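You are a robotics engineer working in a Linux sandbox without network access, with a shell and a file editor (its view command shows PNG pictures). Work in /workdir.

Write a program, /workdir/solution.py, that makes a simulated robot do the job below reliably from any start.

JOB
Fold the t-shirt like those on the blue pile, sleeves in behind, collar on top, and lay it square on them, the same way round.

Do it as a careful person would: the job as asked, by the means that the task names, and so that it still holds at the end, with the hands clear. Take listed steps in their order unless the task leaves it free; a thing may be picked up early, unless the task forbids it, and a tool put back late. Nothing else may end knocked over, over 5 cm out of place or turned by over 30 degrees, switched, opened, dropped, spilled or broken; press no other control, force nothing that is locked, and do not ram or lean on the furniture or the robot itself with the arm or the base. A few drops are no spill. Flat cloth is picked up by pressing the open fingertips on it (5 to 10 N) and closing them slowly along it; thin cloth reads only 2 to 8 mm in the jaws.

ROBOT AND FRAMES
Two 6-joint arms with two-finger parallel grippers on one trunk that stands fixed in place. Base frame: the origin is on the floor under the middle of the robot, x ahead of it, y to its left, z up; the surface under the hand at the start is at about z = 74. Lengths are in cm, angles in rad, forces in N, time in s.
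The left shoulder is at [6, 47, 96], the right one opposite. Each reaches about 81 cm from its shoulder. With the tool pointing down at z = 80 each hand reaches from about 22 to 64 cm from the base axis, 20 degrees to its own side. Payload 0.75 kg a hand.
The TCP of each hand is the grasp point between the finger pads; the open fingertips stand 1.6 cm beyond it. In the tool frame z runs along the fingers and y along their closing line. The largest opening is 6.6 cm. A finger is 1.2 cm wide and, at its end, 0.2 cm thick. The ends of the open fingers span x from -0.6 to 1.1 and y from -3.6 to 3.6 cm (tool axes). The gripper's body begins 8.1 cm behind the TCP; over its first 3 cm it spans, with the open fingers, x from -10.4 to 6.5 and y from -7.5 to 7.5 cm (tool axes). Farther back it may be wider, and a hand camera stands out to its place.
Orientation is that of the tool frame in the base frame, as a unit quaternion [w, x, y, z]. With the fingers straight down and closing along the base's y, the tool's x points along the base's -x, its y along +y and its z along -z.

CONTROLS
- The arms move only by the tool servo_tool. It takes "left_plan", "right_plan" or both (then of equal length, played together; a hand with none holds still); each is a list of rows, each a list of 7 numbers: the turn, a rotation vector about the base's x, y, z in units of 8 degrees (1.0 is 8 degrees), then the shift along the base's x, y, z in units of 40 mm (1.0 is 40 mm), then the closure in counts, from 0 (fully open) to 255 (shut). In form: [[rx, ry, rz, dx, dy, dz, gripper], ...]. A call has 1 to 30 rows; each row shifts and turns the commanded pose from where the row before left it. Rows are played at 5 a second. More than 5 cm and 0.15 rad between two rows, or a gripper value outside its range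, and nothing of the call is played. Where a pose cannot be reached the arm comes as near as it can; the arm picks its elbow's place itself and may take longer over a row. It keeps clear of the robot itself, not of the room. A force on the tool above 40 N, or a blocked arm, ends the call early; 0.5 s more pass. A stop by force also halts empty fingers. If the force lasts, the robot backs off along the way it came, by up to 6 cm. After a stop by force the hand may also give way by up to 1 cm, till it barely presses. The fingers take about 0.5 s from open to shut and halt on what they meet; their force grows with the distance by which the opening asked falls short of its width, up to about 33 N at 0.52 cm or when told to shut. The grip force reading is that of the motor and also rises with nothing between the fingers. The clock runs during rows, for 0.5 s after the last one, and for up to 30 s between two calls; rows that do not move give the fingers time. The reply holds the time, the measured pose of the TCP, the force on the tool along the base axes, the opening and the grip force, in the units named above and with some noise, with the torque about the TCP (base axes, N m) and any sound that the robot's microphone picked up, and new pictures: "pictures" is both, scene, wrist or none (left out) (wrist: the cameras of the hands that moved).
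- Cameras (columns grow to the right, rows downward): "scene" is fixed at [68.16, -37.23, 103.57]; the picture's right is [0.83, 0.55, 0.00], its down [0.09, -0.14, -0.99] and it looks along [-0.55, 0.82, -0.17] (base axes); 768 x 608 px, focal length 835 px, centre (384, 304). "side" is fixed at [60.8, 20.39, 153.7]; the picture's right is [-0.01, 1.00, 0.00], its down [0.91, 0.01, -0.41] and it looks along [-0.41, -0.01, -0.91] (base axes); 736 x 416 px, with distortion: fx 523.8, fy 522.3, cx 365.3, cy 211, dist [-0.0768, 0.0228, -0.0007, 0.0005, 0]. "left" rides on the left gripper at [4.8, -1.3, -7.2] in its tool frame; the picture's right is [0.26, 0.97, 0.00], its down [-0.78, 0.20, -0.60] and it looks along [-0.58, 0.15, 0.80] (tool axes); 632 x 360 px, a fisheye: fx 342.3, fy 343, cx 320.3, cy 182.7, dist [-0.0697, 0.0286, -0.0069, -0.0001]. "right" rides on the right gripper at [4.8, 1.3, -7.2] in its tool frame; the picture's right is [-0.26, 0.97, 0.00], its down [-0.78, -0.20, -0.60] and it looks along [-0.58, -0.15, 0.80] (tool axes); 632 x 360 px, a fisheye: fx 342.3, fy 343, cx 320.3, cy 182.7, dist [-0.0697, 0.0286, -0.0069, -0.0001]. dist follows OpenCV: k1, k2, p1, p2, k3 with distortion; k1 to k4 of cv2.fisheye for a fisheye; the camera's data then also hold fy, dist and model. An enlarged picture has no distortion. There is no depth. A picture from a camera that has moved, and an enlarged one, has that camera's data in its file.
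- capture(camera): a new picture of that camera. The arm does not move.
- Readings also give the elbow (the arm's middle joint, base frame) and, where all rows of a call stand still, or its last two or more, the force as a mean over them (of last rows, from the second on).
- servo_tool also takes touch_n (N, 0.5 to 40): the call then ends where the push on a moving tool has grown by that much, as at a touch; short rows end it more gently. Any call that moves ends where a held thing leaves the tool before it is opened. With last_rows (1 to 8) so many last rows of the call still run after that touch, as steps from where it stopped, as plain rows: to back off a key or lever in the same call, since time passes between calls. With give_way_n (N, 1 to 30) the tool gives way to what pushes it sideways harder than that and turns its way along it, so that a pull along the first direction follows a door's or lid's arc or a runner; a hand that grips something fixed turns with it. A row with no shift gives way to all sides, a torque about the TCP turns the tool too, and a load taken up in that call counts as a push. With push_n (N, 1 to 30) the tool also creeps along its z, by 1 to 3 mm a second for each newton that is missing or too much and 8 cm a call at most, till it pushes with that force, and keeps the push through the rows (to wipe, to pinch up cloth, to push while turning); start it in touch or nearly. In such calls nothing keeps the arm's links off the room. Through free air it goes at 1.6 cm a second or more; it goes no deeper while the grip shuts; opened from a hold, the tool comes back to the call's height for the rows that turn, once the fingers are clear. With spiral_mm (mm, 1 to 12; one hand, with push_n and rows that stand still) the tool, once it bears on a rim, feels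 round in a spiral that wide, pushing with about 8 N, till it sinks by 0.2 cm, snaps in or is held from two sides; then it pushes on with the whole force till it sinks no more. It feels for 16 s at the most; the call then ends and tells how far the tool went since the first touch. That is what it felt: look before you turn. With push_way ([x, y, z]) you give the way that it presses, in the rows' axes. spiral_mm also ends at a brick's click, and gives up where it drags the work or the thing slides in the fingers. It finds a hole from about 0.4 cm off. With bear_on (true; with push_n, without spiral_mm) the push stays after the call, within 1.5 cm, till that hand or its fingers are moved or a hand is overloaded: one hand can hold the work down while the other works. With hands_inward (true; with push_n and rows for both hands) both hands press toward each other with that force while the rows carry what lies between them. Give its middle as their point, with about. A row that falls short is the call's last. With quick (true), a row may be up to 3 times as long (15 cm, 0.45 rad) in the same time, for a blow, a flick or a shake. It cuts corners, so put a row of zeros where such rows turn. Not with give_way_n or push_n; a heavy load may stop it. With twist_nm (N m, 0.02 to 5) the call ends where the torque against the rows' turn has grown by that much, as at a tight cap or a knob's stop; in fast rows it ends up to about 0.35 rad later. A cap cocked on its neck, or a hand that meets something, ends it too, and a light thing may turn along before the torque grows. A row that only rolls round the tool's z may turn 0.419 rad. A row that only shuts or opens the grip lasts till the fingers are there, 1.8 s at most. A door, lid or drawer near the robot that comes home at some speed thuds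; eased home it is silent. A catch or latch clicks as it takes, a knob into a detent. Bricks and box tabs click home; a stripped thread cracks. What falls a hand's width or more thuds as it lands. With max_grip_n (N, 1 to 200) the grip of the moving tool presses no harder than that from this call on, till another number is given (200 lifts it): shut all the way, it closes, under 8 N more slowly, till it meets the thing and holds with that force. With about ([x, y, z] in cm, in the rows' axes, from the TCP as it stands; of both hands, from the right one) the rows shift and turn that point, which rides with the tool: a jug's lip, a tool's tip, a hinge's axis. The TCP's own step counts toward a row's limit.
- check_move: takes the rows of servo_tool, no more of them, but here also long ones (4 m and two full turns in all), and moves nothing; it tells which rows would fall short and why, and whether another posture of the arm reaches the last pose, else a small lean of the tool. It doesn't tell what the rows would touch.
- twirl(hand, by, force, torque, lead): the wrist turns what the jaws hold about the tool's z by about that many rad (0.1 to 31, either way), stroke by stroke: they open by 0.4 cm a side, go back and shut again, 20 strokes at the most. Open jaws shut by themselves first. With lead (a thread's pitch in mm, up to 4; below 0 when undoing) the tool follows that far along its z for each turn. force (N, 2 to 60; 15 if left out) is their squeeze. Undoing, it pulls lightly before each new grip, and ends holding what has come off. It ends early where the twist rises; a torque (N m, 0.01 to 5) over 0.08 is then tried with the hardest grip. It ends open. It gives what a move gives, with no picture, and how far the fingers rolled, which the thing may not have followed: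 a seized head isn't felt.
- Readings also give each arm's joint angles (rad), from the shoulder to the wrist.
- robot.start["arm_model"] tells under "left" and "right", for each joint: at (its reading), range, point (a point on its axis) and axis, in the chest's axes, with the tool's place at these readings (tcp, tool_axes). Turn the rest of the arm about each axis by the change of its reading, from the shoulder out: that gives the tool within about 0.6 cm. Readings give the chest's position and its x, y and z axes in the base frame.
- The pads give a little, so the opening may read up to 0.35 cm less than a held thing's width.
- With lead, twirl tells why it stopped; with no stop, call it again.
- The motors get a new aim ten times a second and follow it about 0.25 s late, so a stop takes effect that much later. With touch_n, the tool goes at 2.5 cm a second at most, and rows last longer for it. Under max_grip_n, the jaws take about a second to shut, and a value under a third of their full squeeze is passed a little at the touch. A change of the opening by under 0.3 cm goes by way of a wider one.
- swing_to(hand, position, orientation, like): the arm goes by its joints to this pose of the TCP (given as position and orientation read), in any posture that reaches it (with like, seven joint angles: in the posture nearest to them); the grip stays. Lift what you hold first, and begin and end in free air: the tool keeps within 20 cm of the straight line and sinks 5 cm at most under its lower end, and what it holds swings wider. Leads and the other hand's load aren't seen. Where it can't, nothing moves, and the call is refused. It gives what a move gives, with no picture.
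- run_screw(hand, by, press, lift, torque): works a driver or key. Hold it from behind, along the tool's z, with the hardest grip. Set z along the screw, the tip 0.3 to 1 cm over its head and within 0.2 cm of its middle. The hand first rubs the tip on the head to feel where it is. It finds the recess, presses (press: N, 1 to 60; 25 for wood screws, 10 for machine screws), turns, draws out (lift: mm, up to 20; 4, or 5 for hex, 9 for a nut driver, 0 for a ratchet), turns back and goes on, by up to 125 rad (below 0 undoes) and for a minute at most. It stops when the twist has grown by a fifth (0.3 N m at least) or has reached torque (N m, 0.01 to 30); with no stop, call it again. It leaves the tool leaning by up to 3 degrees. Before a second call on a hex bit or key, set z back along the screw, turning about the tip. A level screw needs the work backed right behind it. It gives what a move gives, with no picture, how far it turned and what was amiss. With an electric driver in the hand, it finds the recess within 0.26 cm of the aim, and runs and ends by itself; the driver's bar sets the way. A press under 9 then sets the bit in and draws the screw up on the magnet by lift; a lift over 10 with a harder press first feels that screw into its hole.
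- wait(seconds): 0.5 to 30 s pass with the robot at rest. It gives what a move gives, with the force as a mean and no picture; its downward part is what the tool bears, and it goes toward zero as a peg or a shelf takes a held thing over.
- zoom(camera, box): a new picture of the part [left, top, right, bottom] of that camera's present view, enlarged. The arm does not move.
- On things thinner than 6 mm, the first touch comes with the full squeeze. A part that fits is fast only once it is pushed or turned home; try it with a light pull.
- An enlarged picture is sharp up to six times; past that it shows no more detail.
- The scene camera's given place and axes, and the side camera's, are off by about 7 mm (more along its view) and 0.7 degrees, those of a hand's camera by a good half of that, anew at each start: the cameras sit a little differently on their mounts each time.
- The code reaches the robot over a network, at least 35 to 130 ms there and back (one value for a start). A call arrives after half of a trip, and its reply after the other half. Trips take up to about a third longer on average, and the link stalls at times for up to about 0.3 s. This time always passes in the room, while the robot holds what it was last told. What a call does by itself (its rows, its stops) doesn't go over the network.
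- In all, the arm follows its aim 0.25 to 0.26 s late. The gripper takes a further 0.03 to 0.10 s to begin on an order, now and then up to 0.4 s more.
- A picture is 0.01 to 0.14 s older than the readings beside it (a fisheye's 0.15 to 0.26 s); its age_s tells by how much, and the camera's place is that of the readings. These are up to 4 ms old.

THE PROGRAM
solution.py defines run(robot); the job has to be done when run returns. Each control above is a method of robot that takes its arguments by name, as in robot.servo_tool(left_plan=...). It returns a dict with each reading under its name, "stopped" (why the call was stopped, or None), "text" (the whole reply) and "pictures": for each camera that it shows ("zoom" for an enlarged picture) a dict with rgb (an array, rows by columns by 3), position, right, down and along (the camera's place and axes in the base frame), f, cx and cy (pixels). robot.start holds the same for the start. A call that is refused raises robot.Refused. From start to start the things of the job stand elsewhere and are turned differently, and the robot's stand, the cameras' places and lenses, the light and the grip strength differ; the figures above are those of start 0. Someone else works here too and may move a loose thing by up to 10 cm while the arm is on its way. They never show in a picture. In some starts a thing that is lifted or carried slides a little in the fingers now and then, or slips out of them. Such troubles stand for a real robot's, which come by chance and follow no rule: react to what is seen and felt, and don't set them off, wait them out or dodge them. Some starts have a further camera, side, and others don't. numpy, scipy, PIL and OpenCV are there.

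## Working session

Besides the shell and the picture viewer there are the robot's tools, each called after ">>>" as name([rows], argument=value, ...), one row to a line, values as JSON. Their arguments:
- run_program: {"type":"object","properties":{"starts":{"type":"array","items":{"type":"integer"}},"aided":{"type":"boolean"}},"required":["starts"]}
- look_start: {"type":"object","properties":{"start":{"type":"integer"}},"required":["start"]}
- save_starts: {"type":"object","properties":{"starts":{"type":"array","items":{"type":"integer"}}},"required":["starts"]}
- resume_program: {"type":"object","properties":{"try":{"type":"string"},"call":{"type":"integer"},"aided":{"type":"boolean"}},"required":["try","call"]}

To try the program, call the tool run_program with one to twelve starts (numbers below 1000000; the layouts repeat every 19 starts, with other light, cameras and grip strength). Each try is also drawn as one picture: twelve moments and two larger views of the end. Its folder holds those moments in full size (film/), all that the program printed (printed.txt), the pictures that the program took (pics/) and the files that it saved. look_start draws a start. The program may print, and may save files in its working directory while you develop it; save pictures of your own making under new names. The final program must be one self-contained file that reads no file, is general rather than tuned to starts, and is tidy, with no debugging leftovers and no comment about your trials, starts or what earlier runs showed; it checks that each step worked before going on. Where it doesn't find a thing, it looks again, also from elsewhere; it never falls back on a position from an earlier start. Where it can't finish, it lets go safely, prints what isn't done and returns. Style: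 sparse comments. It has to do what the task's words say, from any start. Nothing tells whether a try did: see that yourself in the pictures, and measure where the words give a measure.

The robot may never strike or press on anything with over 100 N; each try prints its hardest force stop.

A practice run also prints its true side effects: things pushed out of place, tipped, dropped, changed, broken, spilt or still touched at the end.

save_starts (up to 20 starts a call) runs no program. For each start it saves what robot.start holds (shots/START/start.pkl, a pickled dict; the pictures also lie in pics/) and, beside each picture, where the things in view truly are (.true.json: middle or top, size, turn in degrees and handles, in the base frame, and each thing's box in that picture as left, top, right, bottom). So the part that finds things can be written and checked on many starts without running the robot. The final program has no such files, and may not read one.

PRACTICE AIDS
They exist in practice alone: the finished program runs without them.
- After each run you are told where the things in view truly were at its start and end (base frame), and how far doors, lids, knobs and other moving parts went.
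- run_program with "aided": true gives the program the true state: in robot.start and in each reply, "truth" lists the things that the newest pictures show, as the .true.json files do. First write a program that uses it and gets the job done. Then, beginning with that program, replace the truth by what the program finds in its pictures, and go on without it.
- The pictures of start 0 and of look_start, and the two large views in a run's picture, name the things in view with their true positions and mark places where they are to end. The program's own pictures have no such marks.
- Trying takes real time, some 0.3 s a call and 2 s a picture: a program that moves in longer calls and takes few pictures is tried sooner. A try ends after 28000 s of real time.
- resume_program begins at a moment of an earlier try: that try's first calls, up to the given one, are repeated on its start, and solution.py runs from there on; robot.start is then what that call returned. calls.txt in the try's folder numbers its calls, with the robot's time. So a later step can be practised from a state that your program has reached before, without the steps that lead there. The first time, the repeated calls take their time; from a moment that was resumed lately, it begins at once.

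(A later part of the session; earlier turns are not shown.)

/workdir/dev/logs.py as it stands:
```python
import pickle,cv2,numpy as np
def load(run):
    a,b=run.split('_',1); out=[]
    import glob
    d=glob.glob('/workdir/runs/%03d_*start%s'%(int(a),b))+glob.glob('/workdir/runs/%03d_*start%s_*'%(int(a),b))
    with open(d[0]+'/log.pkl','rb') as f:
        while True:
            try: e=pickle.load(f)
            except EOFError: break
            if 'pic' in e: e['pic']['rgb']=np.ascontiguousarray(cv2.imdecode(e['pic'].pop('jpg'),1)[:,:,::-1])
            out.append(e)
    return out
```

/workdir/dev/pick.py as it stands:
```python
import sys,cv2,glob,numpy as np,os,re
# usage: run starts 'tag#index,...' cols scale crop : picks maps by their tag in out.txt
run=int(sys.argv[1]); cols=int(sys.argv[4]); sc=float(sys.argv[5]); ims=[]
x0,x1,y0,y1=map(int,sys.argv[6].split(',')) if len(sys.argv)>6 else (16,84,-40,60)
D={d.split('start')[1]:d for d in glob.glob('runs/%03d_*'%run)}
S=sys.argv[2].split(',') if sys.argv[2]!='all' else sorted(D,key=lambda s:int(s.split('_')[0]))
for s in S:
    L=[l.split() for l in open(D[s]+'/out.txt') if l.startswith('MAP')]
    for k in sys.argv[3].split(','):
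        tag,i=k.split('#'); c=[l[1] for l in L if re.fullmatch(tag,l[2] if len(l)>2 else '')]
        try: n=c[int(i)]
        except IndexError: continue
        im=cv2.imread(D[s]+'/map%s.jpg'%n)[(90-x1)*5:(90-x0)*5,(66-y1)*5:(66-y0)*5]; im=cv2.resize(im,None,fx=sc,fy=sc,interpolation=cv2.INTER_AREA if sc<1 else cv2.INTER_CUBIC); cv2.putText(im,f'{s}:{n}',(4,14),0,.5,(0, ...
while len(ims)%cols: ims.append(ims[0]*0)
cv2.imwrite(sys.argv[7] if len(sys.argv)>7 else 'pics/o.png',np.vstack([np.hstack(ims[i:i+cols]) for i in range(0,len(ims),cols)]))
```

```bash
cd /workdir && sed -n 420,800p solution.py
```

```text
        if len(pairs) >= 3:
            pairs = np.array(pairs)
            yield i, j, GRID.place(pairs[:, 0]), GRID.place(pairs[:, 1])


def adjust(views, matches, heights):
    """Robust least squares on the arms' and the views' errors, so that matched rays meet."""
    count = len(Arm.SPREAD)
    spread = np.r_[Arm.SPREAD, Arm.SPREAD, np.tile(np.repeat([0.25, 0.12], 3), len(views))]
    x = np.concatenate([next(v.arm.errors for v in views if v.hand == h) for h in HANDS] + [v.own_error for v in views])
    lifts = []
    for n, view in enumerate(views):
        lift = np.zeros((6, len(x)))
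        lift[:, 2 * count + 6 * n:][:, :6] = np.eye(6)
        lift[:, count * HANDS.index(view.hand):][:, :count] = view.basis
        lifts.append(lift)
    pairs = [(i, j, views[i].rays(a, 0.4), views[j].rays(b, 0.4), *heights((a + b) / 2)) for i, j, a, b in matches]
    miss = np.array([np.inf])
    for noise in (3, 1.5, 0.7, 0.35, 0.2, 0.12, 0.1, 0.1):
        normal, slope, misses = np.diag(spread ** -2.0), x / spread ** 2, []
        for i, j, rays_a, rays_b, height, doubt in pairs:
            (a, slant_a, move_a), (b, slant_b, move_b) = views[i].hits(rays_a, height), views[j].hits(rays_b, height)
            parallax = (slant_a - slant_b) * doubt[:, None]
            weight = np.linalg.inv(noise ** 2 * np.eye(2) + parallax[:, :, None] * parallax[:, None])
            size = np.einsum("ni,nij,nj->n", a - b, weight, a - b)
            weight /= (1 + size / 2)[:, None, None]
            move, lift = np.concatenate([move_a, -move_b], 2), np.vstack([lifts[i], lifts[j]])
            weighted = (weight @ move).reshape(-1, 12)
            normal += lift.T @ (weighted.T @ move.reshape(-1, 12)) @ lift
            slope += lift.T @ (weighted.T @ (a - b).ravel())
            misses.append(np.sqrt(size) * noise)
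        x = x - np.linalg.solve(normal, slope)
        for n, view in enumerate(views):
            view.arm.errors = x[count * HANDS.index(view.hand):][:count]
            view.own_error = x[2 * count + 6 * n:][:6]
            view.settle()
        miss = np.concatenate(misses + [[np.inf]])
    return int((miss < 0.2).sum())


class Map:
    """The views merged into one top view."""

    def __init__(self, views, height=0.5):
        total, weights = 0, 1e-20
        for view in views:
            rgb, seen = view.from_above(height)
            slant = np.abs(GRID.cells - flat(view.place)) / (view.place[2] - TABLE)
            inside = np.minimum(cv2.distanceTransform(seen.astype(np.uint8), cv2.DIST_L2, 3) / 12, 1)
            weight = (inside ** 3 / (1 + slant ** 2) ** 10).astype(np.float32)
            total, weights = total + rgb * weight[..., None], weights + weight
        self.rgb = total / weights[..., None]
        self.seen = weights > 1e-15
        self.blue = cv2.morphologyEx((blueness(self.rgb) > BLUE).astype(np.uint8), cv2.MORPH_OPEN, disc(3))

    def blobs(self):
        labels, _ = ndimage.label(ndimage.binary_fill_holes(self.blue))
        areas = np.bincount(labels.ravel())[1:] / GRID.scale ** 2
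        return [labels == n + 1 for n in np.argsort(-areas) if areas[n] > 300]


def calibrate(views):
    """Fits the errors of the arms to the views. Returns how many matches then agree."""

    def anywhere(at):
        return np.full(len(at), 0.4), np.full(len(at), 1.5)

    adjust(views, rough_matches(views), anywhere)
    top = Map(views)
    blobs = top.blobs()
    if not blobs:
        return 0
    shirt = cv2.dilate(blobs[0].astype(np.uint8), disc(15))
    printed = cv2.dilate((blobs[0] & (top.blue == 0)).astype(np.uint8), disc(9))

    def heights(at):
        return np.full(len(at), 0.35), np.where(GRID.value(printed, at), 0.2, np.where(GRID.value(shirt, at), 1.0, 30))

    return adjust(views, fine_matches(views), heights)


class Garment:
    """A blue patch with a print. Its own coordinates run from the emblem toward the collar (real) and leftward."""

    PRINT, SEARCH = (Grid(-reach * (1 + 1j), reach * (1 + 1j)).cells for reach in (11, 30))

    def __init__(self, top, blob, guess=None):
        self.top, self.cells = top, GRID.cells[blob]
        inner = cv2.erode(blob.astype(np.uint8), disc(11)) > 0
        tint, light = blueness(top.rgb), top.rgb[..., 0]
        pale = np.clip(1 - tint / np.median(tint[blob]), 0, 1) * inner * (light > 1.2 * np.median(light[blob]))
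        self.plain = inner & (cv2.dilate((pale > 0.4).astype(np.uint8), disc(9)) == 0)
        self.emblem, self.up = self.match_print(pale, *guess) if guess else self.read_print(pale > 0.4)
        self.origin = self.emblem
        self.print = GRID.value(pale, self.at(self.PRINT))

    @staticmethod
    def read_print(ink):
        """The emblem is the largest mark, and a line of words runs below it."""
        labels = ndimage.label(cv2.dilate(ink.astype(np.uint8), disc(5)))[0] * ink
        if labels.max() < 2:
            raise Trouble("the print of a shirt is not to be seen")
        largest = labels == np.bincount(labels[ink]).argmax()
        emblem = GRID.cells[largest].mean()
        words = GRID.cells[ink & ~largest & (np.abs(GRID.cells - emblem) < 14)]
        if len(words) < 25 or largest.sum() < 150:
            raise Trouble("the print of a shirt is not to be seen")
        up = 1j * np.sqrt(unit(((words - words.mean()) ** 2).sum()))
        return emblem, up * np.sign(dot(up, emblem - words.mean()))

    def match_print(self, pale, pattern, emblem, up):
        """Finds a known print near the place and the direction that are expected."""
        pattern = np.float32((pattern - pattern.mean()) / (pattern.var() * pattern.size))
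        found = []
        for turned in up * way(np.arange(-36, 37, 1.5)):
            around = np.float32(GRID.value(pale, emblem + self.SEARCH * turned))
            score = cv2.matchTemplate(around, pattern, cv2.TM_CCORR)
            peak = np.unravel_index(score.argmax(), score.shape)
            found.append((score[peak], emblem + (self.SEARCH[peak] - self.PRINT[0, 0]) * turned, turned))
        score, emblem, up = np.mean(sorted(found, key=lambda f: f[0])[-2:], 0)
        if score.real < 0.4:
            raise Trouble("the print of a shirt is not to be seen")
        return emblem, unit(up)

    def at(self, own):
        return self.origin + own * self.up

    def own(self, at):
        return (at - self.origin) / self.up

    def rim(self, start, toward):
        """The last cloth on a line, in own coordinates."""
        p = (self.own(self.cells) - start) / toward
        return start + toward * p.real[np.abs(p.imag) < 0.4].max(initial=-99)

    def extent(self, toward):
        return np.quantile(dot(self.own(self.cells), toward), 0.9995)

    def collar(self, side):
        """The point where the collar meets the shoulder."""
        own = self.own(self.cells)
        own = own[np.abs(dot(own, side) - 8.5) < 5]
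        if own.real.max(initial=0) < 15:
            raise Trouble("the collar is not to be seen")
        return own[dot(own, 1 + 0.1 * side).argsort()[-12:]].mean()

    def shoulder(self, side, out):
        """The shoulder's edge, that far to the side of the collar."""
        return self.rim(1j * self.collar(side).imag + out * side, 1)

    def creases(self):
        grey = cv2.GaussianBlur(np.log(self.top.rgb.mean(-1) + 5), (0, 0), 1.2)
        labels, _ = ndimage.label((np.hypot(*np.gradient(grey)) > 0.035) & self.plain, np.ones((3, 3)))
        return self.own(GRID.cells[(labels > 0) & (np.bincount(labels.ravel()) >= 30)[labels]])

    def flap_tip(self, side):
        """The innermost corner of a sleeve that lies over the chest, or None."""
        edges = self.creases()
        edges = edges[(np.abs(edges.real - 3) < 9) & (np.abs(dot(edges, side) - 8) < 8)]
        if len(edges) < 100:
            return None
        return edges[dot(edges, side) < np.quantile(dot(edges, side), 0.03) + 3.8].mean()

    def squared(self):
        """Puts the origin in the middle of the outline."""
        stations = np.linspace(-self.extent(-1) + 4, self.extent(1) - 8, 15)
        left, right = (np.median([self.rim(a, side).imag for a in stations]) for side in (1j, -1j))
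        self.length, self.width = self.extent(1) + self.extent(-1), left - right
        self.origin = self.at(complex(self.extent(1) - self.length / 2, (left + right) / 2))
        return self

    def halved(self):
        """For a shirt folded across: lays the axis through the collar, and notes how the fold runs to it."""
        neck = self.at((self.collar(1j) + self.collar(-1j)) / 2)
        self.up = unit(neck - self.emblem)
        fold = np.array([self.rim(1j * left, -1) for left in range(-14, 15, 2)])
        self.skew, self.below = np.median(angle((fold[7:] - fold[:-7]) / 1j)), -np.median(fold.real)
        self.up *= way(self.skew / 2)
        self.origin = neck - abs(neck - self.emblem) * self.up
        return self


class Eye:
    """Looks with the hand cameras. A stand is (bearing, distance, height, roll, lean) from the shoulder."""

    TOUR = [((-38, 42, 30, 0, 0), (45, 42, 30, 0, 0)),
            ((-22, 52, 26, -75, 10), (32, 52, 26, 75, 10)),
            ((-20, 58, 32, -150, 30), (42, 58, 32, 150, 30)),
            ((-42, 50, 28, 75, 10), (52, 40, 28, -60, 15))]
    SURVEY = [((-45, 48, 44, 150, 25), (25, 32, 44, -150, 20)),
              ((-35, 28, 44, 150, 25), (45, 48, 44, -150, 25)),
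              ((-10, 52, 44, 140, 30), (25, 58, 44, -150, 40)),
              ((-30, 58, 44, 140, 40), (-5, 46, 44, -150, 30))]
    GLANCES = (range(-18, 19, 6), range(26, 60, 4), (34, 44), (-150, -100, 100, 150), (22, 38))

    def __init__(self, rig):
        self.rig = rig
        self.views, self.latest = [], {}

    def stand(self, hand, bearing, distance, height, roll, lean):
        out = way(bearing)
        return pose(self.rig.arm[hand].foot + distance * out, height, bearing + roll, lean * out, OPEN)

    def shoot(self, goals):
        if not self.rig.move(goals, step=8, pause=2):
            self.rig.move({h: self.rig.goal[h] for h in goals}, pause=2)
        poses = {h: self.rig.read(h) for h in HANDS}
        for h in goals:
            self.latest[h] = View(self.rig.robot.capture(camera=h)["pictures"][h], h, self.rig.arm, poses)
        return [self.latest[h] for h in goals]

    def visit(self, stands, aside):
        change = np.array([4, -3, 0, 0, 0]) * aside
        goals = [{h: self.stand(h, *(s + change)) for h, s in zip(HANDS, pair)} for pair in stands]
        return [view for pair in goals for view in self.shoot(pair)]

    def learn(self):
        """Fits the errors of the arms to views of the shirt from many sides."""
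        for aside in range(3):
            close, self.views = self.visit(self.TOUR, aside), self.visit(self.SURVEY, aside)
            if calibrate(close + self.views) > 60:
                return
        raise Trouble("no shirt is to be seen")

    def glance(self, hand, places, height):
        """One hand takes as few pictures as show all the places."""
        arms, other = self.rig.arm, self.rig.read(OTHER[hand])
        bearing, balls = angle(places.mean() - arms[hand].foot), list(arms[OTHER[hand]].balls(other))
        stands = [self.stand(hand, bearing + turn, *rest) for turn, *rest in itertools.product(*self.GLANCES)]
        stands = [q for q in stands if abs(flat(q) - places.mean()) < 30 and arms[hand].reaches(q)
                  and all(np.linalg.norm(q[:3] + 8 * UP - centre) > radius + 16 for centre, radius in balls)]
        if not stands:
            raise Trouble("there is no room to look")
        worth = np.array([self.latest[hand].moved(arms, {hand: q, OTHER[hand]: other}).worth(places, height)
                          for q in stands])
        self.views, best = [], np.zeros(len(places))
        while not self.views or len(self.views) < 3 and worth[:, best == 0].any():
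            rolls = np.abs([q[3] - self.rig.goal[hand][3] for q in stands])
            n = (np.maximum(worth, best).mean(1) - rolls / 6000).argmax()
            best = np.maximum(worth[n], best)
            self.views += self.shoot({hand: stands[n]})

    def find(self, read, hand=None, places=None, height=0.5):
        """Looks with one hand at the places, or with both at the table, and again from elsewhere if reading fails."""
        for aside in range(3):
            if hand:
                self.glance(hand, places + 0.4 * aside * (places - places.mean()), height)
            else:
                self.views = self.visit(self.SURVEY, aside)
            with contextlib.suppress(Trouble):
                return read()
        return read()

    def garment(self, low, high, within=True, guess=None):
        """The largest printed patch, whose edge rises from low to high."""
        top = Map(self.views, high)
        top.blue &= within
        foot = ndimage.binary_fill_holes(Map(self.views, low).blue) if high > low else True
        for blob in top.blobs():
            with contextlib.suppress(Trouble):
                return Garment(top, blob & foot, guess)
        raise Trouble("no shirt is to be seen")


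class Hands:
    """Pinches cloth, carries it and lets it go."""

    def __init__(self, rig):
        self.rig = rig

    def beside(self, hand, by=0j, up=0.0, opening=None):
        return self.rig.arm[hand].eased(shifted(self.rig.goal[hand], by, up, opening))

    def nudge(self, hands, by=0j, up=0.0, opening=None, **options):
        self.rig.move({h: self.beside(h, by, up, opening) for h in hands}, **options)

    def above(self, hand, q, height):
        at = flat(q) - min(height / 4, 4) * unit(flat(q) - self.rig.arm[hand].foot) * (q[0] > 33)
        return self.rig.arm[hand].leaning(at, height, q[3], q[6], least=0.7 * abs(flat(q[4:])))

    def approach(self, poses, gap):
        self.rig.go({h: self.above(h, q, 24) for h, q in poses.items()}, step=7)
        self.rig.go({h: [self.rig.arm[h].eased(shifted(q, up=up)) for up in (gap + 2, gap)] for h, q in poses.items()})

    def settle(self, poses):
        """Moves to the poses, allowing for how far the hands now trail their commands."""
        lag = {h: np.r_[self.rig.read(h)[:3] - self.rig.goal[h][:3], 0, 0, 0, 0] for h in poses}
        self.rig.move({h: q - lag[h] for h, q in poses.items()}, step=2)

    def press(self, poses, force):
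        self.approach(poses, 3.5)
        idle = {h: self.rig.force(h)[2] for h in poses}
        self.settle({h: shifted(q, up=-force / 14) for h, q in poses.items()})
        for _ in range(3):
            lack = {h: force - self.rig.force(h)[2] + idle[h] for h in poses}
            deeper = {h: shifted(self.rig.goal[h], up=-min(n / 9, 0.8))
                      for h, n in lack.items() if n > 0.3 * force + 0.5}
            if not deeper:
                break
            self.rig.move(deeper)

    def on_cloth(self, hand, at, yaw, opening, height=0.2, least=0.0):
        q = self.rig.arm[hand].level(at, height, yaw, opening, least)
        return shifted(q, up=0.9 * np.sin(np.radians(abs(flat(q[4:])))))

    def shut(self, hands):
        poses = {h: self.beside(h, up=-0.1, opening=0) for h in hands}
        if not self.rig.move(poses, least=5, pause=1):
            self.rig.move(poses, least=3, pause=1)

    def held(self, hand):
        return self.rig.reply[hand + "_opening"]

    def pinch(self, poses, force, thickness, inward):
        """A hand that gets too little tries again, deeper and a step inward. Returns how far each has stepped."""
        self.press(poses, force)
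        self.shut(poses)
        stepped = dict.fromkeys(poses, 0j)
        for _ in range(2):
            thin = [h for h in poses if self.held(h) < thickness]
            if thin:
                self.rig.move({h: [shifted(self.rig.goal[h], share * inward[h], up, min(poses[h][6] + 0.6, OPEN))
                                   for share, up in ((0, 2), (1, 3), (1, -0.5))] for h in thin}, least=2)
                self.shut(thin)
                stepped.update({h: stepped[h] + inward[h] for h in thin})
        if min(map(self.held, poses)) < thickness / 2:
            raise Trouble("the fingers did not catch the shirt")
        return stepped

    def drag(self, hand, shift, height=1.5):
        """Draws the cloth along the table, yielding to the arm's side as far as it must. Returns the shift made."""
        arm, start = self.rig.arm[hand], self.rig.goal[hand]
        for made in shift + 1j * np.sign(arm.foot.imag) * np.arange(0, 15, 0.5):
            try:
                q = arm.leaning(flat(start) + made, height, start[3], most=43)
            except Trouble:
                continue
            self.rig.go({hand: q}, step=3)
            self.check_hold([hand])
            return made
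        return 0j

    def feel_table(self, hand, q):
        """By how much the command has to be raised for the fingertips to hover just over the table."""
        self.approach({hand: q}, 3.5)
        self.settle({hand: shifted(q, up=1)})
        idle = self.rig.force(hand)[2]
        for _ in range(8):
            self.nudge([hand], up=-0.25)
            if self.rig.force(hand)[2] > idle + 4:
                break
        return np.clip(self.rig.goal[hand][2] + 0.65 - q[2], -0.5, 0.4)

    def glide(self, hand, path):
        """Pushes along the table, rising a little on the way outward, where friction would jam the arm."""
        floor, foot = self.feel_table(hand, path[0]), self.rig.arm[hand].foot
        outward = np.maximum(np.diff([abs(flat(q) - foot) for q in path], prepend=np.inf), 0).cumsum()
        path = [shifted(q, up=floor + 0.8 * out / max(outward[-1], 10)) for q, out in zip(path, outward)]
        with contextlib.suppress(Trouble):
            self.rig.go({hand: [shifted(path[0], up=1.5)] + path}, step=2)

    def check_hold(self, hands):
        if min(map(self.held, hands)) < 0.05:
            raise Trouble("the shirt slipped out of a hand")

    def rise(self, hands, by=0j):
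        self.rig.move({h: [self.beside(h, by, 4), self.above(h, shifted(self.rig.goal[h], by), 22)] for h in hands})

    def let_go(self):
        """Lowers whatever is held, opens the fingers and lifts them clear."""
        busy = {h: q for h, q in self.rig.goal.items() if q[6] < 1 or q[2] < TABLE + 15}
        high = {h: self.rig.arm[h].leaning(flat(q), 12, q[3]) for h, q in busy.items() if q[2] > TABLE + 15}
        if high:
            self.rig.move(high, step=3)
        if busy:
            self.nudge(busy, up=1, opening=4, least=3)
            self.rise(busy)

    def bar(self, hold, middle, heading, height, tilt):
        """Both hands' commands for a station, which is drawn in a little if an arm falls short of it."""
        for _ in range(8):
```

```bash
cd /workdir && sed -n 800,1171p solution.py
```

```text
        for _ in range(8):
            poses = []
            try:
                for hand, side in zip(HANDS, (0.5, -0.5)):
                    arm, at = self.rig.arm[hand], middle + side * hold.span * way(heading)
                    poses.append(arm.leaning(at, height + side * tilt, heading + hold.twist[hand],
                                             least=min(height / 2, 18),
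                                             bias=hold.shy * (hand == "right") * way(heading)))
                return poses
            except Trouble:
                middle += unit(arm.foot - at) * np.sign(abs(arm.foot - at) - 30)
        raise Trouble("a place that is needed lies out of reach")

    def carry(self, hold, stations, **options):
        """Both hands go through the stations as if joined by a bar.

        A station is the bar's middle, its heading from right to left, its height, and its rise toward the left.
        """
        path = []
        for station in np.array(stations, complex):
            count = int(np.linalg.norm(np.abs(station - hold.station) * [1, 0.3, 1, 1]) / 12) + 2
            path += [self.bar(hold, s[0], *s[1:].real) for s in np.linspace(hold.station, station, count)[1:]]
            hold.station = station
        self.rig.go(dict(zip(HANDS, zip(*path))), **options)
        self.check_hold(HANDS)

    def lift(self, hold, by, height):
        """Raises what both hands have pinched, and lays it back if one of them loses it."""
        back = {h: shifted(q, up=1.5) for h, q in self.rig.goal.items()}
        middle, heading, *_ = hold.station
        try:
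            self.carry(hold, [(middle + by, heading, height, 0)])
        except Trouble:
            self.rig.move(back, step=3)
            raise
        return hold


class Hold:
    """How the hands stand while they hold the shirt taut. The right one leans back from the left by shy."""

    def __init__(self, rig, span, shy=0.0):
        left, right = (flat(rig.read(h)) for h in HANDS)
        heading = 90 + angle((left - right) / 1j)
        self.span, self.shy = span, shy
        self.station = np.array([(left + right) / 2, heading, 0.5, 0])
        self.twist = {h: rig.goal[h][3] - heading for h in HANDS}


class Pile:
    """Where the pile is, and how the right hand slides it by pushing at its foot, staying below y = fence."""

    HEIGHT = 3.9

    def __init__(self, eye, hands, within):
        self.eye, self.hands, self.arm = eye, hands, hands.rig.arm["right"]
        seen = eye.garment(0.7, 2.5, within).squared()
        self.length, self.width = seen.length + 1, seen.width + 1
        self.middle, self.up, self.top = seen.at(0.5), seen.up, self.HEIGHT
        self.fence = np.inf
        self.note(eye.garment(self.top, self.top, within))

    def at(self, own):
        return self.middle + own * self.up

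    def own(self, at):
        return (at - self.middle) / self.up

    def ground(self, margin):
        own = self.own(GRID.cells)
        return (np.abs(own.real) < self.length / 2 + margin) & (np.abs(own.imag) < self.width / 2 + margin)

    def top_shirt(self):
        guess = self.print, self.at(self.emblem), self.up / self.turn
        return self.eye.garment(self.top, self.top, self.ground(10), guess)

    def note(self, seen):
        """The pile is followed by the print of its top shirt."""
        self.print, self.emblem, self.turn = seen.print, self.own(seen.emblem), self.up / seen.up

    def follow(self):
        seen = self.top_shirt()
        self.up = seen.up * self.turn
        self.middle = seen.emblem - self.emblem * self.up

    def grow(self, shirt):
        """Takes the shirt as the top one, and tells whether it lies square."""
        self.top, self.print = self.top + 2, shirt.print
        seen = self.eye.find(self.top_shirt)
        off = abs(seen.emblem - self.at(self.emblem))
        self.note(seen)
        return off < 4.5 and abs(angle(self.turn)) < 12 and GRID.value(self.ground(3), seen.cells).mean() > 0.98

    def strokes(self, middle, up, to_middle, to_up):
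        """For arrays of moves: where to push, which way, the poses passed, and how awkward that is."""
        shift, turn = to_middle - middle + 1e-6, np.angle(to_up / up) + 1e-6
        push = unit(shift) * np.exp(-0.5j * turn) / up
        inward = 1j ** np.rint(angle(push) / 90)
        sideways, slant = np.abs(inward.imag) > 0.5, push / inward
        depth = np.where(sideways, self.width, self.length) / 2
        lever = self.length * self.width / 6.4 * 2 * np.sin(turn / 2) / abs(shift)
        offset = -(lever + depth * slant.imag) / slant.real
        room = np.where(sideways, self.length / 2 - 7 + 1.5 * np.sign(offset * inward.imag), self.width / 2 - 5.5)
        touch = inward * (1j * np.clip(offset, -room, room) - depth)
        swing = np.exp(1j * np.linspace(0, 1, 7)[:, None] * turn)
        middles, ups = middle + shift * (swing - 1) / (swing[-1] - 1), up * swing
        nearest = (middles.real - (abs(ups.real) * self.length + abs(ups.imag) * self.width) / 2)
        tips = middles + ups * (touch - 2 * inward)
        reach = abs(tips - self.arm.foot)
        faults = (abs(angle(slant)) / 4 - 4, abs(offset) - room,
                  27 - tips.real.min(0), tips.imag.max(0) + 4 - self.fence,
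                  25 - reach[0], (30 - reach.min(0)) / 8,
                  np.minimum(21, nearest[[0, -1]].min(0)) - nearest.min(0))
        return touch, inward, middles, ups, 10 + abs(shift) + 10 * abs(turn) + 8 * np.maximum(faults, 0).sum(0)

    def stroke(self, middle, up):
        """The one push that leads there, or the first of the best two."""
        rng = np.random.default_rng(0)
        stops = np.r_[middle, (middle + self.middle) / 2 + rng.normal(0, 7, (8000, 2)) @ [1, 1j]]
        turns = np.r_[up, self.up * way(rng.normal(angle(up / self.up) / 2, 20, 8000))]
        touch, inward, middles, ups, cost = self.strokes(self.middle, self.up, stops, turns)
        faults = np.maximum([43 - stops.real, 4 - abs(stops - self.middle)], 0).sum(0)
        cost[1:] += (self.strokes(stops, turns, middle, up)[-1] + 8 * faults)[1:]
        touch, inward, middles, ups = (a[..., cost.argmin()] for a in (touch, inward, middles, ups))

        def at(n, back=0.0):
            tip, yaw = middles[n] + ups[n] * (touch - back * inward), angle(ups[n]) + 90 * abs(inward.imag)
            return self.arm.leaning(tip, 0, yaw, OPEN, -ups[n] * inward, least=-15)

        path = [at(n) for n in range(len(ups))]
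        self.hands.glide("right", [at(0, 3.5)] + path)
        reached = np.argmin([abs(flat(q - self.hands.rig.goal["right"])) for q in path])
        self.middle, self.up = middles[reached], ups[reached]
        self.hands.nudge(["right"], -3 * inward * self.up, 1.5)
        self.hands.rise(["right"])

    def slide(self, middle, up, slack):
        for pushes in itertools.count():
            if max(abs(self.middle - middle), abs(angle(up / self.up)) / 3) < max(slack, pushes / 2):
                return
            if pushes == 8:
                raise Trouble("the pile does not slide as it is pushed")
            self.stroke(middle, up)
            with contextlib.suppress(Trouble):
                self.eye.find(self.follow, "right", self.at(patch(-18 - 12j, 6 + 12j)), self.top)


class Job:
    """The shirt is hung from its shoulders and draped on the table, which folds it across. It is then hung from
    the line of one side fold and draped on the pile, which puts both sides and the sleeves behind. For that, the
    pile is slid to where both hands reach it, and back afterwards.
    """

    NECK, LAY = 48.3 - 13j, 31 + 5j
    DOCK, DOCK_UP = 48 - 24.5j, way(-62)
    SIDE = {"left": -1j, "right": 1j}
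    SHOULDER, SHOULDER_IN, SHOULDER_BITE, SIDE_BITE = 11.8, 2.2, 4.5, 6.0

    def __init__(self, robot):
        self.rig = Rig(robot)
        self.eye, self.hands = Eye(self.rig), Hands(self.rig)
        self.flat = self.pile = self.home = None

    def find_things(self):
        self.flat = self.eye.garment(0.5, 0.5)
        own = self.flat.own(GRID.cells)
        elsewhere = np.any([dot(own, d) > self.flat.extent(d) for d in 1j ** np.arange(4)], 0)
        self.pile = Pile(self.eye, self.hands, elsewhere)

    def shirt(self, emblem, up, high=0.5):
        return self.eye.garment(0.5, high, ~self.pile.ground(1), (self.flat.print, emblem, up))

    def survey(self, emblem, up, high=0.5):
        def read():
            self.pile.follow()
            return self.shirt(emblem, up, high)

        return self.eye.find(read)

    def look_at_shoulder(self, shirt, hand, moved=0j):
        side = self.SIDE[hand]

        def read():
            seen = self.shirt(shirt.emblem + moved, shirt.up)
            edge = np.array([seen.collar(side), seen.shoulder(side, self.SHOULDER)])
            if not GRID.value(seen.top.seen, seen.at(edge + 1)).all():
                raise Trouble("a shoulder is not to be seen")
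            return seen

        return self.eye.find(read, hand, shirt.at(patch(-10 - 9 * side, 27 + 22 * side)) + moved)

    def open_sleeve(self, shirt, tip, height):
        """The left hand turns the near sleeve off the chest, about the line on which it is folded."""
        arm = self.rig.arm["left"]
        q = arm.level(shirt.at(tip), height, angle(1j * shirt.up), 4.5)
        self.hands.approach({"left": q}, 4)
        self.hands.settle({"left": q})
        self.hands.shut(["left"])
        if self.hands.held("left") > 0.08:
            hinge = shirt.rim(tip.real + 2, -1j)
            spread = hinge + np.conj(tip - hinge) * unit(shirt.rim(tip.real + 13, -1j) - hinge) ** 2
            arc = [(shirt.at(tip + share * (spread - tip)), z)
                   for share, z in ((0.1, 9), (0.35, 17), (0.65, 18), (1.06, 14))]
            end = shirt.at(spread + 2)
            arc.append((complex(max(end.real, 22.5), end.imag), 9))
            self.rig.go({"left": [arm.leaning(at, z, q[3]) for at, z in arc]}, step=3)
        self.hands.nudge(["left"], up=1, opening=3, least=2)
        self.hands.rise(["left"])

    def bare_shoulder(self, shirt, moved):
        shirt = self.look_at_shoulder(shirt, "left", moved)
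        for height in (1.6, 1.1, 0.7):
            tip = shirt.flap_tip(-1j)
            if tip is None or (shirt.collar(-1j) - shirt.shoulder(-1j, self.SHOULDER + 1)).real < 10:
                break
            self.open_sleeve(shirt, tip, height)
            shirt = self.look_at_shoulder(shirt, "left")
        return shirt

    def take(self, shirt, hand):
        side = self.SIDE[hand]
        edge = shirt.shoulder(side, self.SHOULDER)
        if (shirt.collar(side) - edge).real > 9:
            edge = shirt.shoulder(side, self.SHOULDER - 2)
        if (shirt.collar(side) - edge).real > 9:
            raise Trouble("a shoulder does not lie open")
        yaw = angle(-shirt.up) + 15 * side.imag
        q = self.hands.on_cloth(hand, shirt.at(edge - self.SHOULDER_IN), yaw, self.SHOULDER_BITE)
        self.hands.pinch({hand: q}, 7, 0.22, {hand: -0.4 * shirt.up})
        return flat(self.rig.goal[hand])

    def take_shoulders(self, shirt):
        """The first hand draws the shirt to where the second has room and reach."""
        if shirt.at(20).real < self.NECK.real - 1:
            shirt = self.look_at_shoulder(shirt, "right")
            self.take(shirt, "right")
            shift = self.NECK - shirt.at(20)
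            moved = self.hands.drag("right", complex(shift.real, min(shift.imag, shift.real / 2)))
            self.take(self.bare_shoulder(shirt, moved), "left")
        else:
            near = self.take(self.bare_shoulder(shirt, 0), "left")
            moved = self.hands.drag("left", complex(min(24.5 - near.real, 0), min(self.NECK.imag - near.imag, 0)), 6)
            self.take(self.look_at_shoulder(shirt, "right", moved), "right")

    def draw_in(self):
        """Finds the shirt anew and drags it by its chest to where both shoulders are within reach."""
        shirt = self.survey(self.flat.emblem, self.flat.up)
        shift = self.NECK - shirt.at(20)
        if abs(shift) < 4:
            return shirt
        at = shirt.emblem + 15 * unit(shift)
        hand = min(HANDS, key=lambda h: abs(at - self.rig.arm[h].foot))
        q = self.hands.on_cloth(hand, at, angle(at - self.rig.arm[hand].foot), self.SHOULDER_BITE)
        self.hands.pinch({hand: q}, 7, 0.18, {hand: 0j})
        moved = self.hands.drag(hand, 0.8 * shift)
        self.hands.let_go()
        return self.survey(shirt.emblem + moved, shirt.up)

    def lift_shoulders(self, shirt):
        self.take_shoulders(shirt)
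        grip = self.flat.shoulder(1j, self.SHOULDER - 3) + 3 * (1j - 0.45) - self.SHOULDER_IN
        return self.hands.lift(Hold(self.rig, 2 * grip.imag - self.SHOULDER_BITE), -2 + 4j, 18), grip

    def fold_across(self, hold, grip):
        """Drapes the lower half on the table and lays the upper half back over it. Returns the emblem's place."""
        below = self.pile.length / 2 + self.pile.emblem.real + 0.5
        top, drop = grip.real + below, grip.real + self.flat.extent(-1)
        hold.span += 3.8
        hold.twist = dict.fromkeys(HANDS, -90)
        end = self.LAY + 0.5j * hold.span
        hem = end + 2 * top - drop
        # The hem is brushed over the table, sideways and then forward, so that its corners spread.
        brush = [(37 + 6j, 110, drop + 5, -2), (34 + 10j, 100, drop - 2, -2), (hem - 6.5, 90, drop - 2, -2)]
        self.hands.carry(hold, [(42 + 4j, 135, 46, 0)] + brush + [(hem - 6.5, 90, drop + 6, -2)], pause=6)
        self.hands.carry(hold, [(hem - 6, 90, drop, -1), (hem + 15.5, 92, drop - 6.5, -1),
                                (end + top + 1.5, 90, top + 0.5, -1)], step=3)
        self.hands.carry(hold, [(end + top - 2, 90, top - 1, 0), (end + 4, 90, 5, 0), (end, 90, 0.8, 0)], step=3.5)
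        self.hands.nudge(HANDS, -0.5, 1, opening=self.SHOULDER_BITE, least=3)
        self.hands.rise(HANDS)
        return end + grip.real

    def look_at_half(self, emblem):
        shirt = self.survey(emblem, -1, 1.0).halved()
        if abs(shirt.below + self.flat.extent(1) - self.pile.length) > 5:
            raise Trouble("the fold across did not come out right")
        return shirt

    def take_side(self, shirt):
        """Pinches all layers on the line of a side fold: by the fold across, and just inside the hidden hem."""
        line = 0.5j * self.pile.width
        fold, shoulder = shirt.rim(line, -1), shirt.rim(line, 1)
        hem = self.flat.extent(-1) + 2 * fold.real
        places = {"left": fold + 2.3 + 0.2j, "right": shoulder - np.clip(shoulder.real - hem + 2.5, 4, 7.5) - 0.4j}
        along = angle(-shirt.up)
        poses = {"left": self.hands.on_cloth("left", shirt.at(places["left"]), along - 180, self.SIDE_BITE, 0.4),
                 "right": self.hands.on_cloth("right", shirt.at(places["right"]), along, self.SIDE_BITE, 0.4, 20)}
        stepped = self.hands.pinch(poses, 13, 0.45, {"left": 0.8 * shirt.up, "right": -2 * shirt.up})
        return [(places[h] + stepped[h] / shirt.up).real for h in HANDS]

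    def lift_side(self, shirt):
        """Returns the hold, and how far its middle lies ahead of the shirt's."""
        left, right = self.take_side(shirt)
        ahead = (left + right + shirt.below - self.flat.extent(1)) / 2 + 0.4
        return self.hands.lift(Hold(self.rig, right - left + 2.5, 18), 2j, 12), ahead

    def fold_sides(self, hold, ahead):
        """Drapes the side that hangs lowest on the pile, and lays the front back over it."""
        pile = self.pile
        half = pile.width / 2
        landing = half - self.SIDE_BITE / 2 + 1.1

        def over(*places):
            return [(pile.at(ahead + own), angle(-pile.up), pile.top + height, 0) for own, height in places]

        middle, heading, *_ = hold.station
        hold.twist["left"] -= 10
        self.hands.carry(hold, [(middle + 1j, heading, 30, 0), (44 + 4j, 50, 48, 0), (46, 80, 50, 0)]
                         + over((1j * (half + 6), 2 * half + 10)), pause=3)
        self.hands.carry(hold, over((-0.8, 2 * half + 5), (-0.8 - 1j * (half + 11), 2 * half - 3)), step=3.5)
        hold.twist["left"] += 10
        self.hands.carry(hold, over((-1j * (half - 1), 2 * half - 1), (1j * (landing - 3), 5), (1j * landing, 1.5)),
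                         step=3.5)
        self.hands.nudge(HANDS, 1j * pile.up, opening=2.5, least=3)
        self.hands.rise(HANDS, 4j * pile.up)

    def pat(self):
        """Presses the side fold that was draped, which stands highest."""
        pile = self.pile
        across, line = 1j * pile.up, -1j * (pile.width / 2 - 4)
        spots = [pile.arm.leaning(pile.at(line + along), pile.top + 0.5, angle(across), OPEN, across, -20)
                 for along in (7, -3, -13)]
        self.hands.approach({"right": spots[0]}, 8)
        self.rig.move({"right": [shifted(q, up=up) for q in spots for up in (8, 0, 0, 8)]}, step=3)
        self.hands.rise(["right"])

    def try_twice(self, step, shirt, look_again):
        try:
            return step(shirt)
        except Trouble:
            self.hands.let_go()
            return step(look_again())

    def fold(self):
        self.eye.learn()
        try:
            self.find_things()
        except Trouble:
            self.eye.find(self.find_things)
        emblem = self.fold_across(*self.try_twice(self.lift_shoulders, self.flat, self.draw_in))
        self.pile.fence = self.look_at_half(emblem).cells.imag.min()
        self.home = self.pile.middle, self.pile.up
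        self.pile.slide(self.DOCK, self.DOCK_UP, 2.5)
        self.fold_sides(*self.try_twice(self.lift_side, self.look_at_half(emblem), lambda: self.look_at_half(emblem)))
        self.pile.fence = np.inf
        self.pat()
        if not self.pile.grow(self.flat):
            raise Trouble("it does not lie square")

    def put_pile_back(self):
        if self.home:
            self.pile.slide(*self.home, 2.8)


def run(robot):
    job = Job(robot)
    for step, aim in ((job.fold, "folding the shirt onto the pile"), (job.put_pile_back, "putting the pile back")):
        try:
            step()
        except (Trouble, robot.Refused) as trouble:
            print(f"Not done: {aim}; {trouble}.")
            with contextlib.suppress(Trouble, robot.Refused):
                job.hands.let_go()
```

```bash
cd /workdir && cat dev/packet.py; cat dev/ev.sh; ls runs | tail -15; ls runs/025*/ runs/025*/pics | head -60
```

```text
# draws the packet in the true frame of the pile's top shirt, from the last survey
import sys,pickle,glob; sys.path[:0]=['/workdir','/workdir/dev']
import numpy as np, solution as S
from solution import *
from logs import load
S.say=lambda *a:0
run=int(sys.argv[1]); ims=[]
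for d in sorted(glob.glob('/workdir/runs/%03d_*'%run),key=lambda d:int(d.split('start')[1])):
    n=int(d.split('start')[1]); L=[e for e in load(f'{run}_{n}') if e['cam'] in HANDS and 'grow' in e['tag']][-8:]
    if not L: continue
    class R: start=pickle.load(open(f'/workdir/shots/{n%19}/start.pkl','rb'))
    rig=Rig(R); views=[]
    for h in HANDS: rig.arm[h].errors=L[-1]['errors'][h]
    for e in L:
        rig.reply=e['read']; rig.goal=e['goal']; views.append(View(e['pic'],e['cam'],rig.arm,{h:rig.read(h) for h in HANDS}))
    P=[t for e in L for t in e['truth'] or [] if 'folded blue' in t['name'] and t['centre'][2]>76]
    T=[t for e in L for t in e['truth'] or [] if 'work' in t['name']]
    if not P: P=[t for e in load(f'{run}_{n}') if 'put_pile' not in e['tag'] for t in e['truth'] or [] if 'folded blue' in t['name'] and t['centre'][2]>76]
    c,up=flat(P[-1]['centre']),way(P[-1]['yaw']+90)
    m=Map(views,4.8); k=9; g=Grid(-25-21j,25+21j,k); at=(c+g.cells*up-GRID.low)*GRID.scale
    im=cv2.remap(m.rgb.astype(np.float32),np.float32(at.imag),np.float32(at.real),cv2.INTER_CUBIC); im=np.ascontiguousarray(np.clip(im*1.3,0,255).astype(np.uint8)[::-1,::-1,::-1])
    px=lambda z:(int((21-z.imag)*k),int((25-z.real)*k))
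    cv2.rectangle(im,px(18.6+14.3j),px(-18.6-14.3j),(0,255,255),1)
    for p in T[-1]['corners']+[T[-1]['neck']]: cv2.circle(im,px((flat(p)-c)/up),3,(0,0,255),-1)
    cv2.putText(im,'%d top %.1f'%(n,T[-1]['top_z']-77.9),(4,14),0,.5,(0,0,255),1); ims.append(im)
while len(ims)%4: ims.append(ims[0]*0)
cv2.imwrite('/tmp/packet.png',np.vstack([np.hstack(ims[i:i+4]) for i in range(0,len(ims),4)]))
cd /workdir; R=$(printf %03d $1); date
python dev/final.py $1 | grep end | sed 's/ own.* P0/ P0/'
for d in runs/${R}_*; do echo "${d#*start} $(head -1 $d/out.txt | sed 's/layout [0-9-]* //;s/ wall.*//') $(grep HALF $d/out.txt | tail -1 | sed 's/ *HALF//;s/print.*hems//') $(grep 'take_side.pinch.shut' $d/out.txt | sed 's/.* \([lr]\) p=.*op=/\1/' | tr '\n' ' ')"; grep 'TROUBLE\|STOP' $d/out.txt | cut -c1-150; done | tr -s ' '
python dev/packet.py $1; python dev/pick.py $1 all 'look_at_half.*#0' 6 1.0 18,68,-8,54 /tmp/half.png
022_start189
023_start173
023_start176
023_start178
023_start180
023_start182
023_start183
023_start185
023_start188
023_start190
023_start194
023_start195
023_start200
024_start194
025_start194
runs/025_start194/:
calls.txt
film
film.png
pics
printed.txt
solution.py

runs/025_start194/pics:
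100_side.json
100_side.png
103_left.json
103_left.png
105_left.json
105_left.png
107_left.json
107_left.png
110_left.json
110_left.png
112_left.json
112_left.png
114_left.json
114_left.png
116_left.json
116_left.png
```

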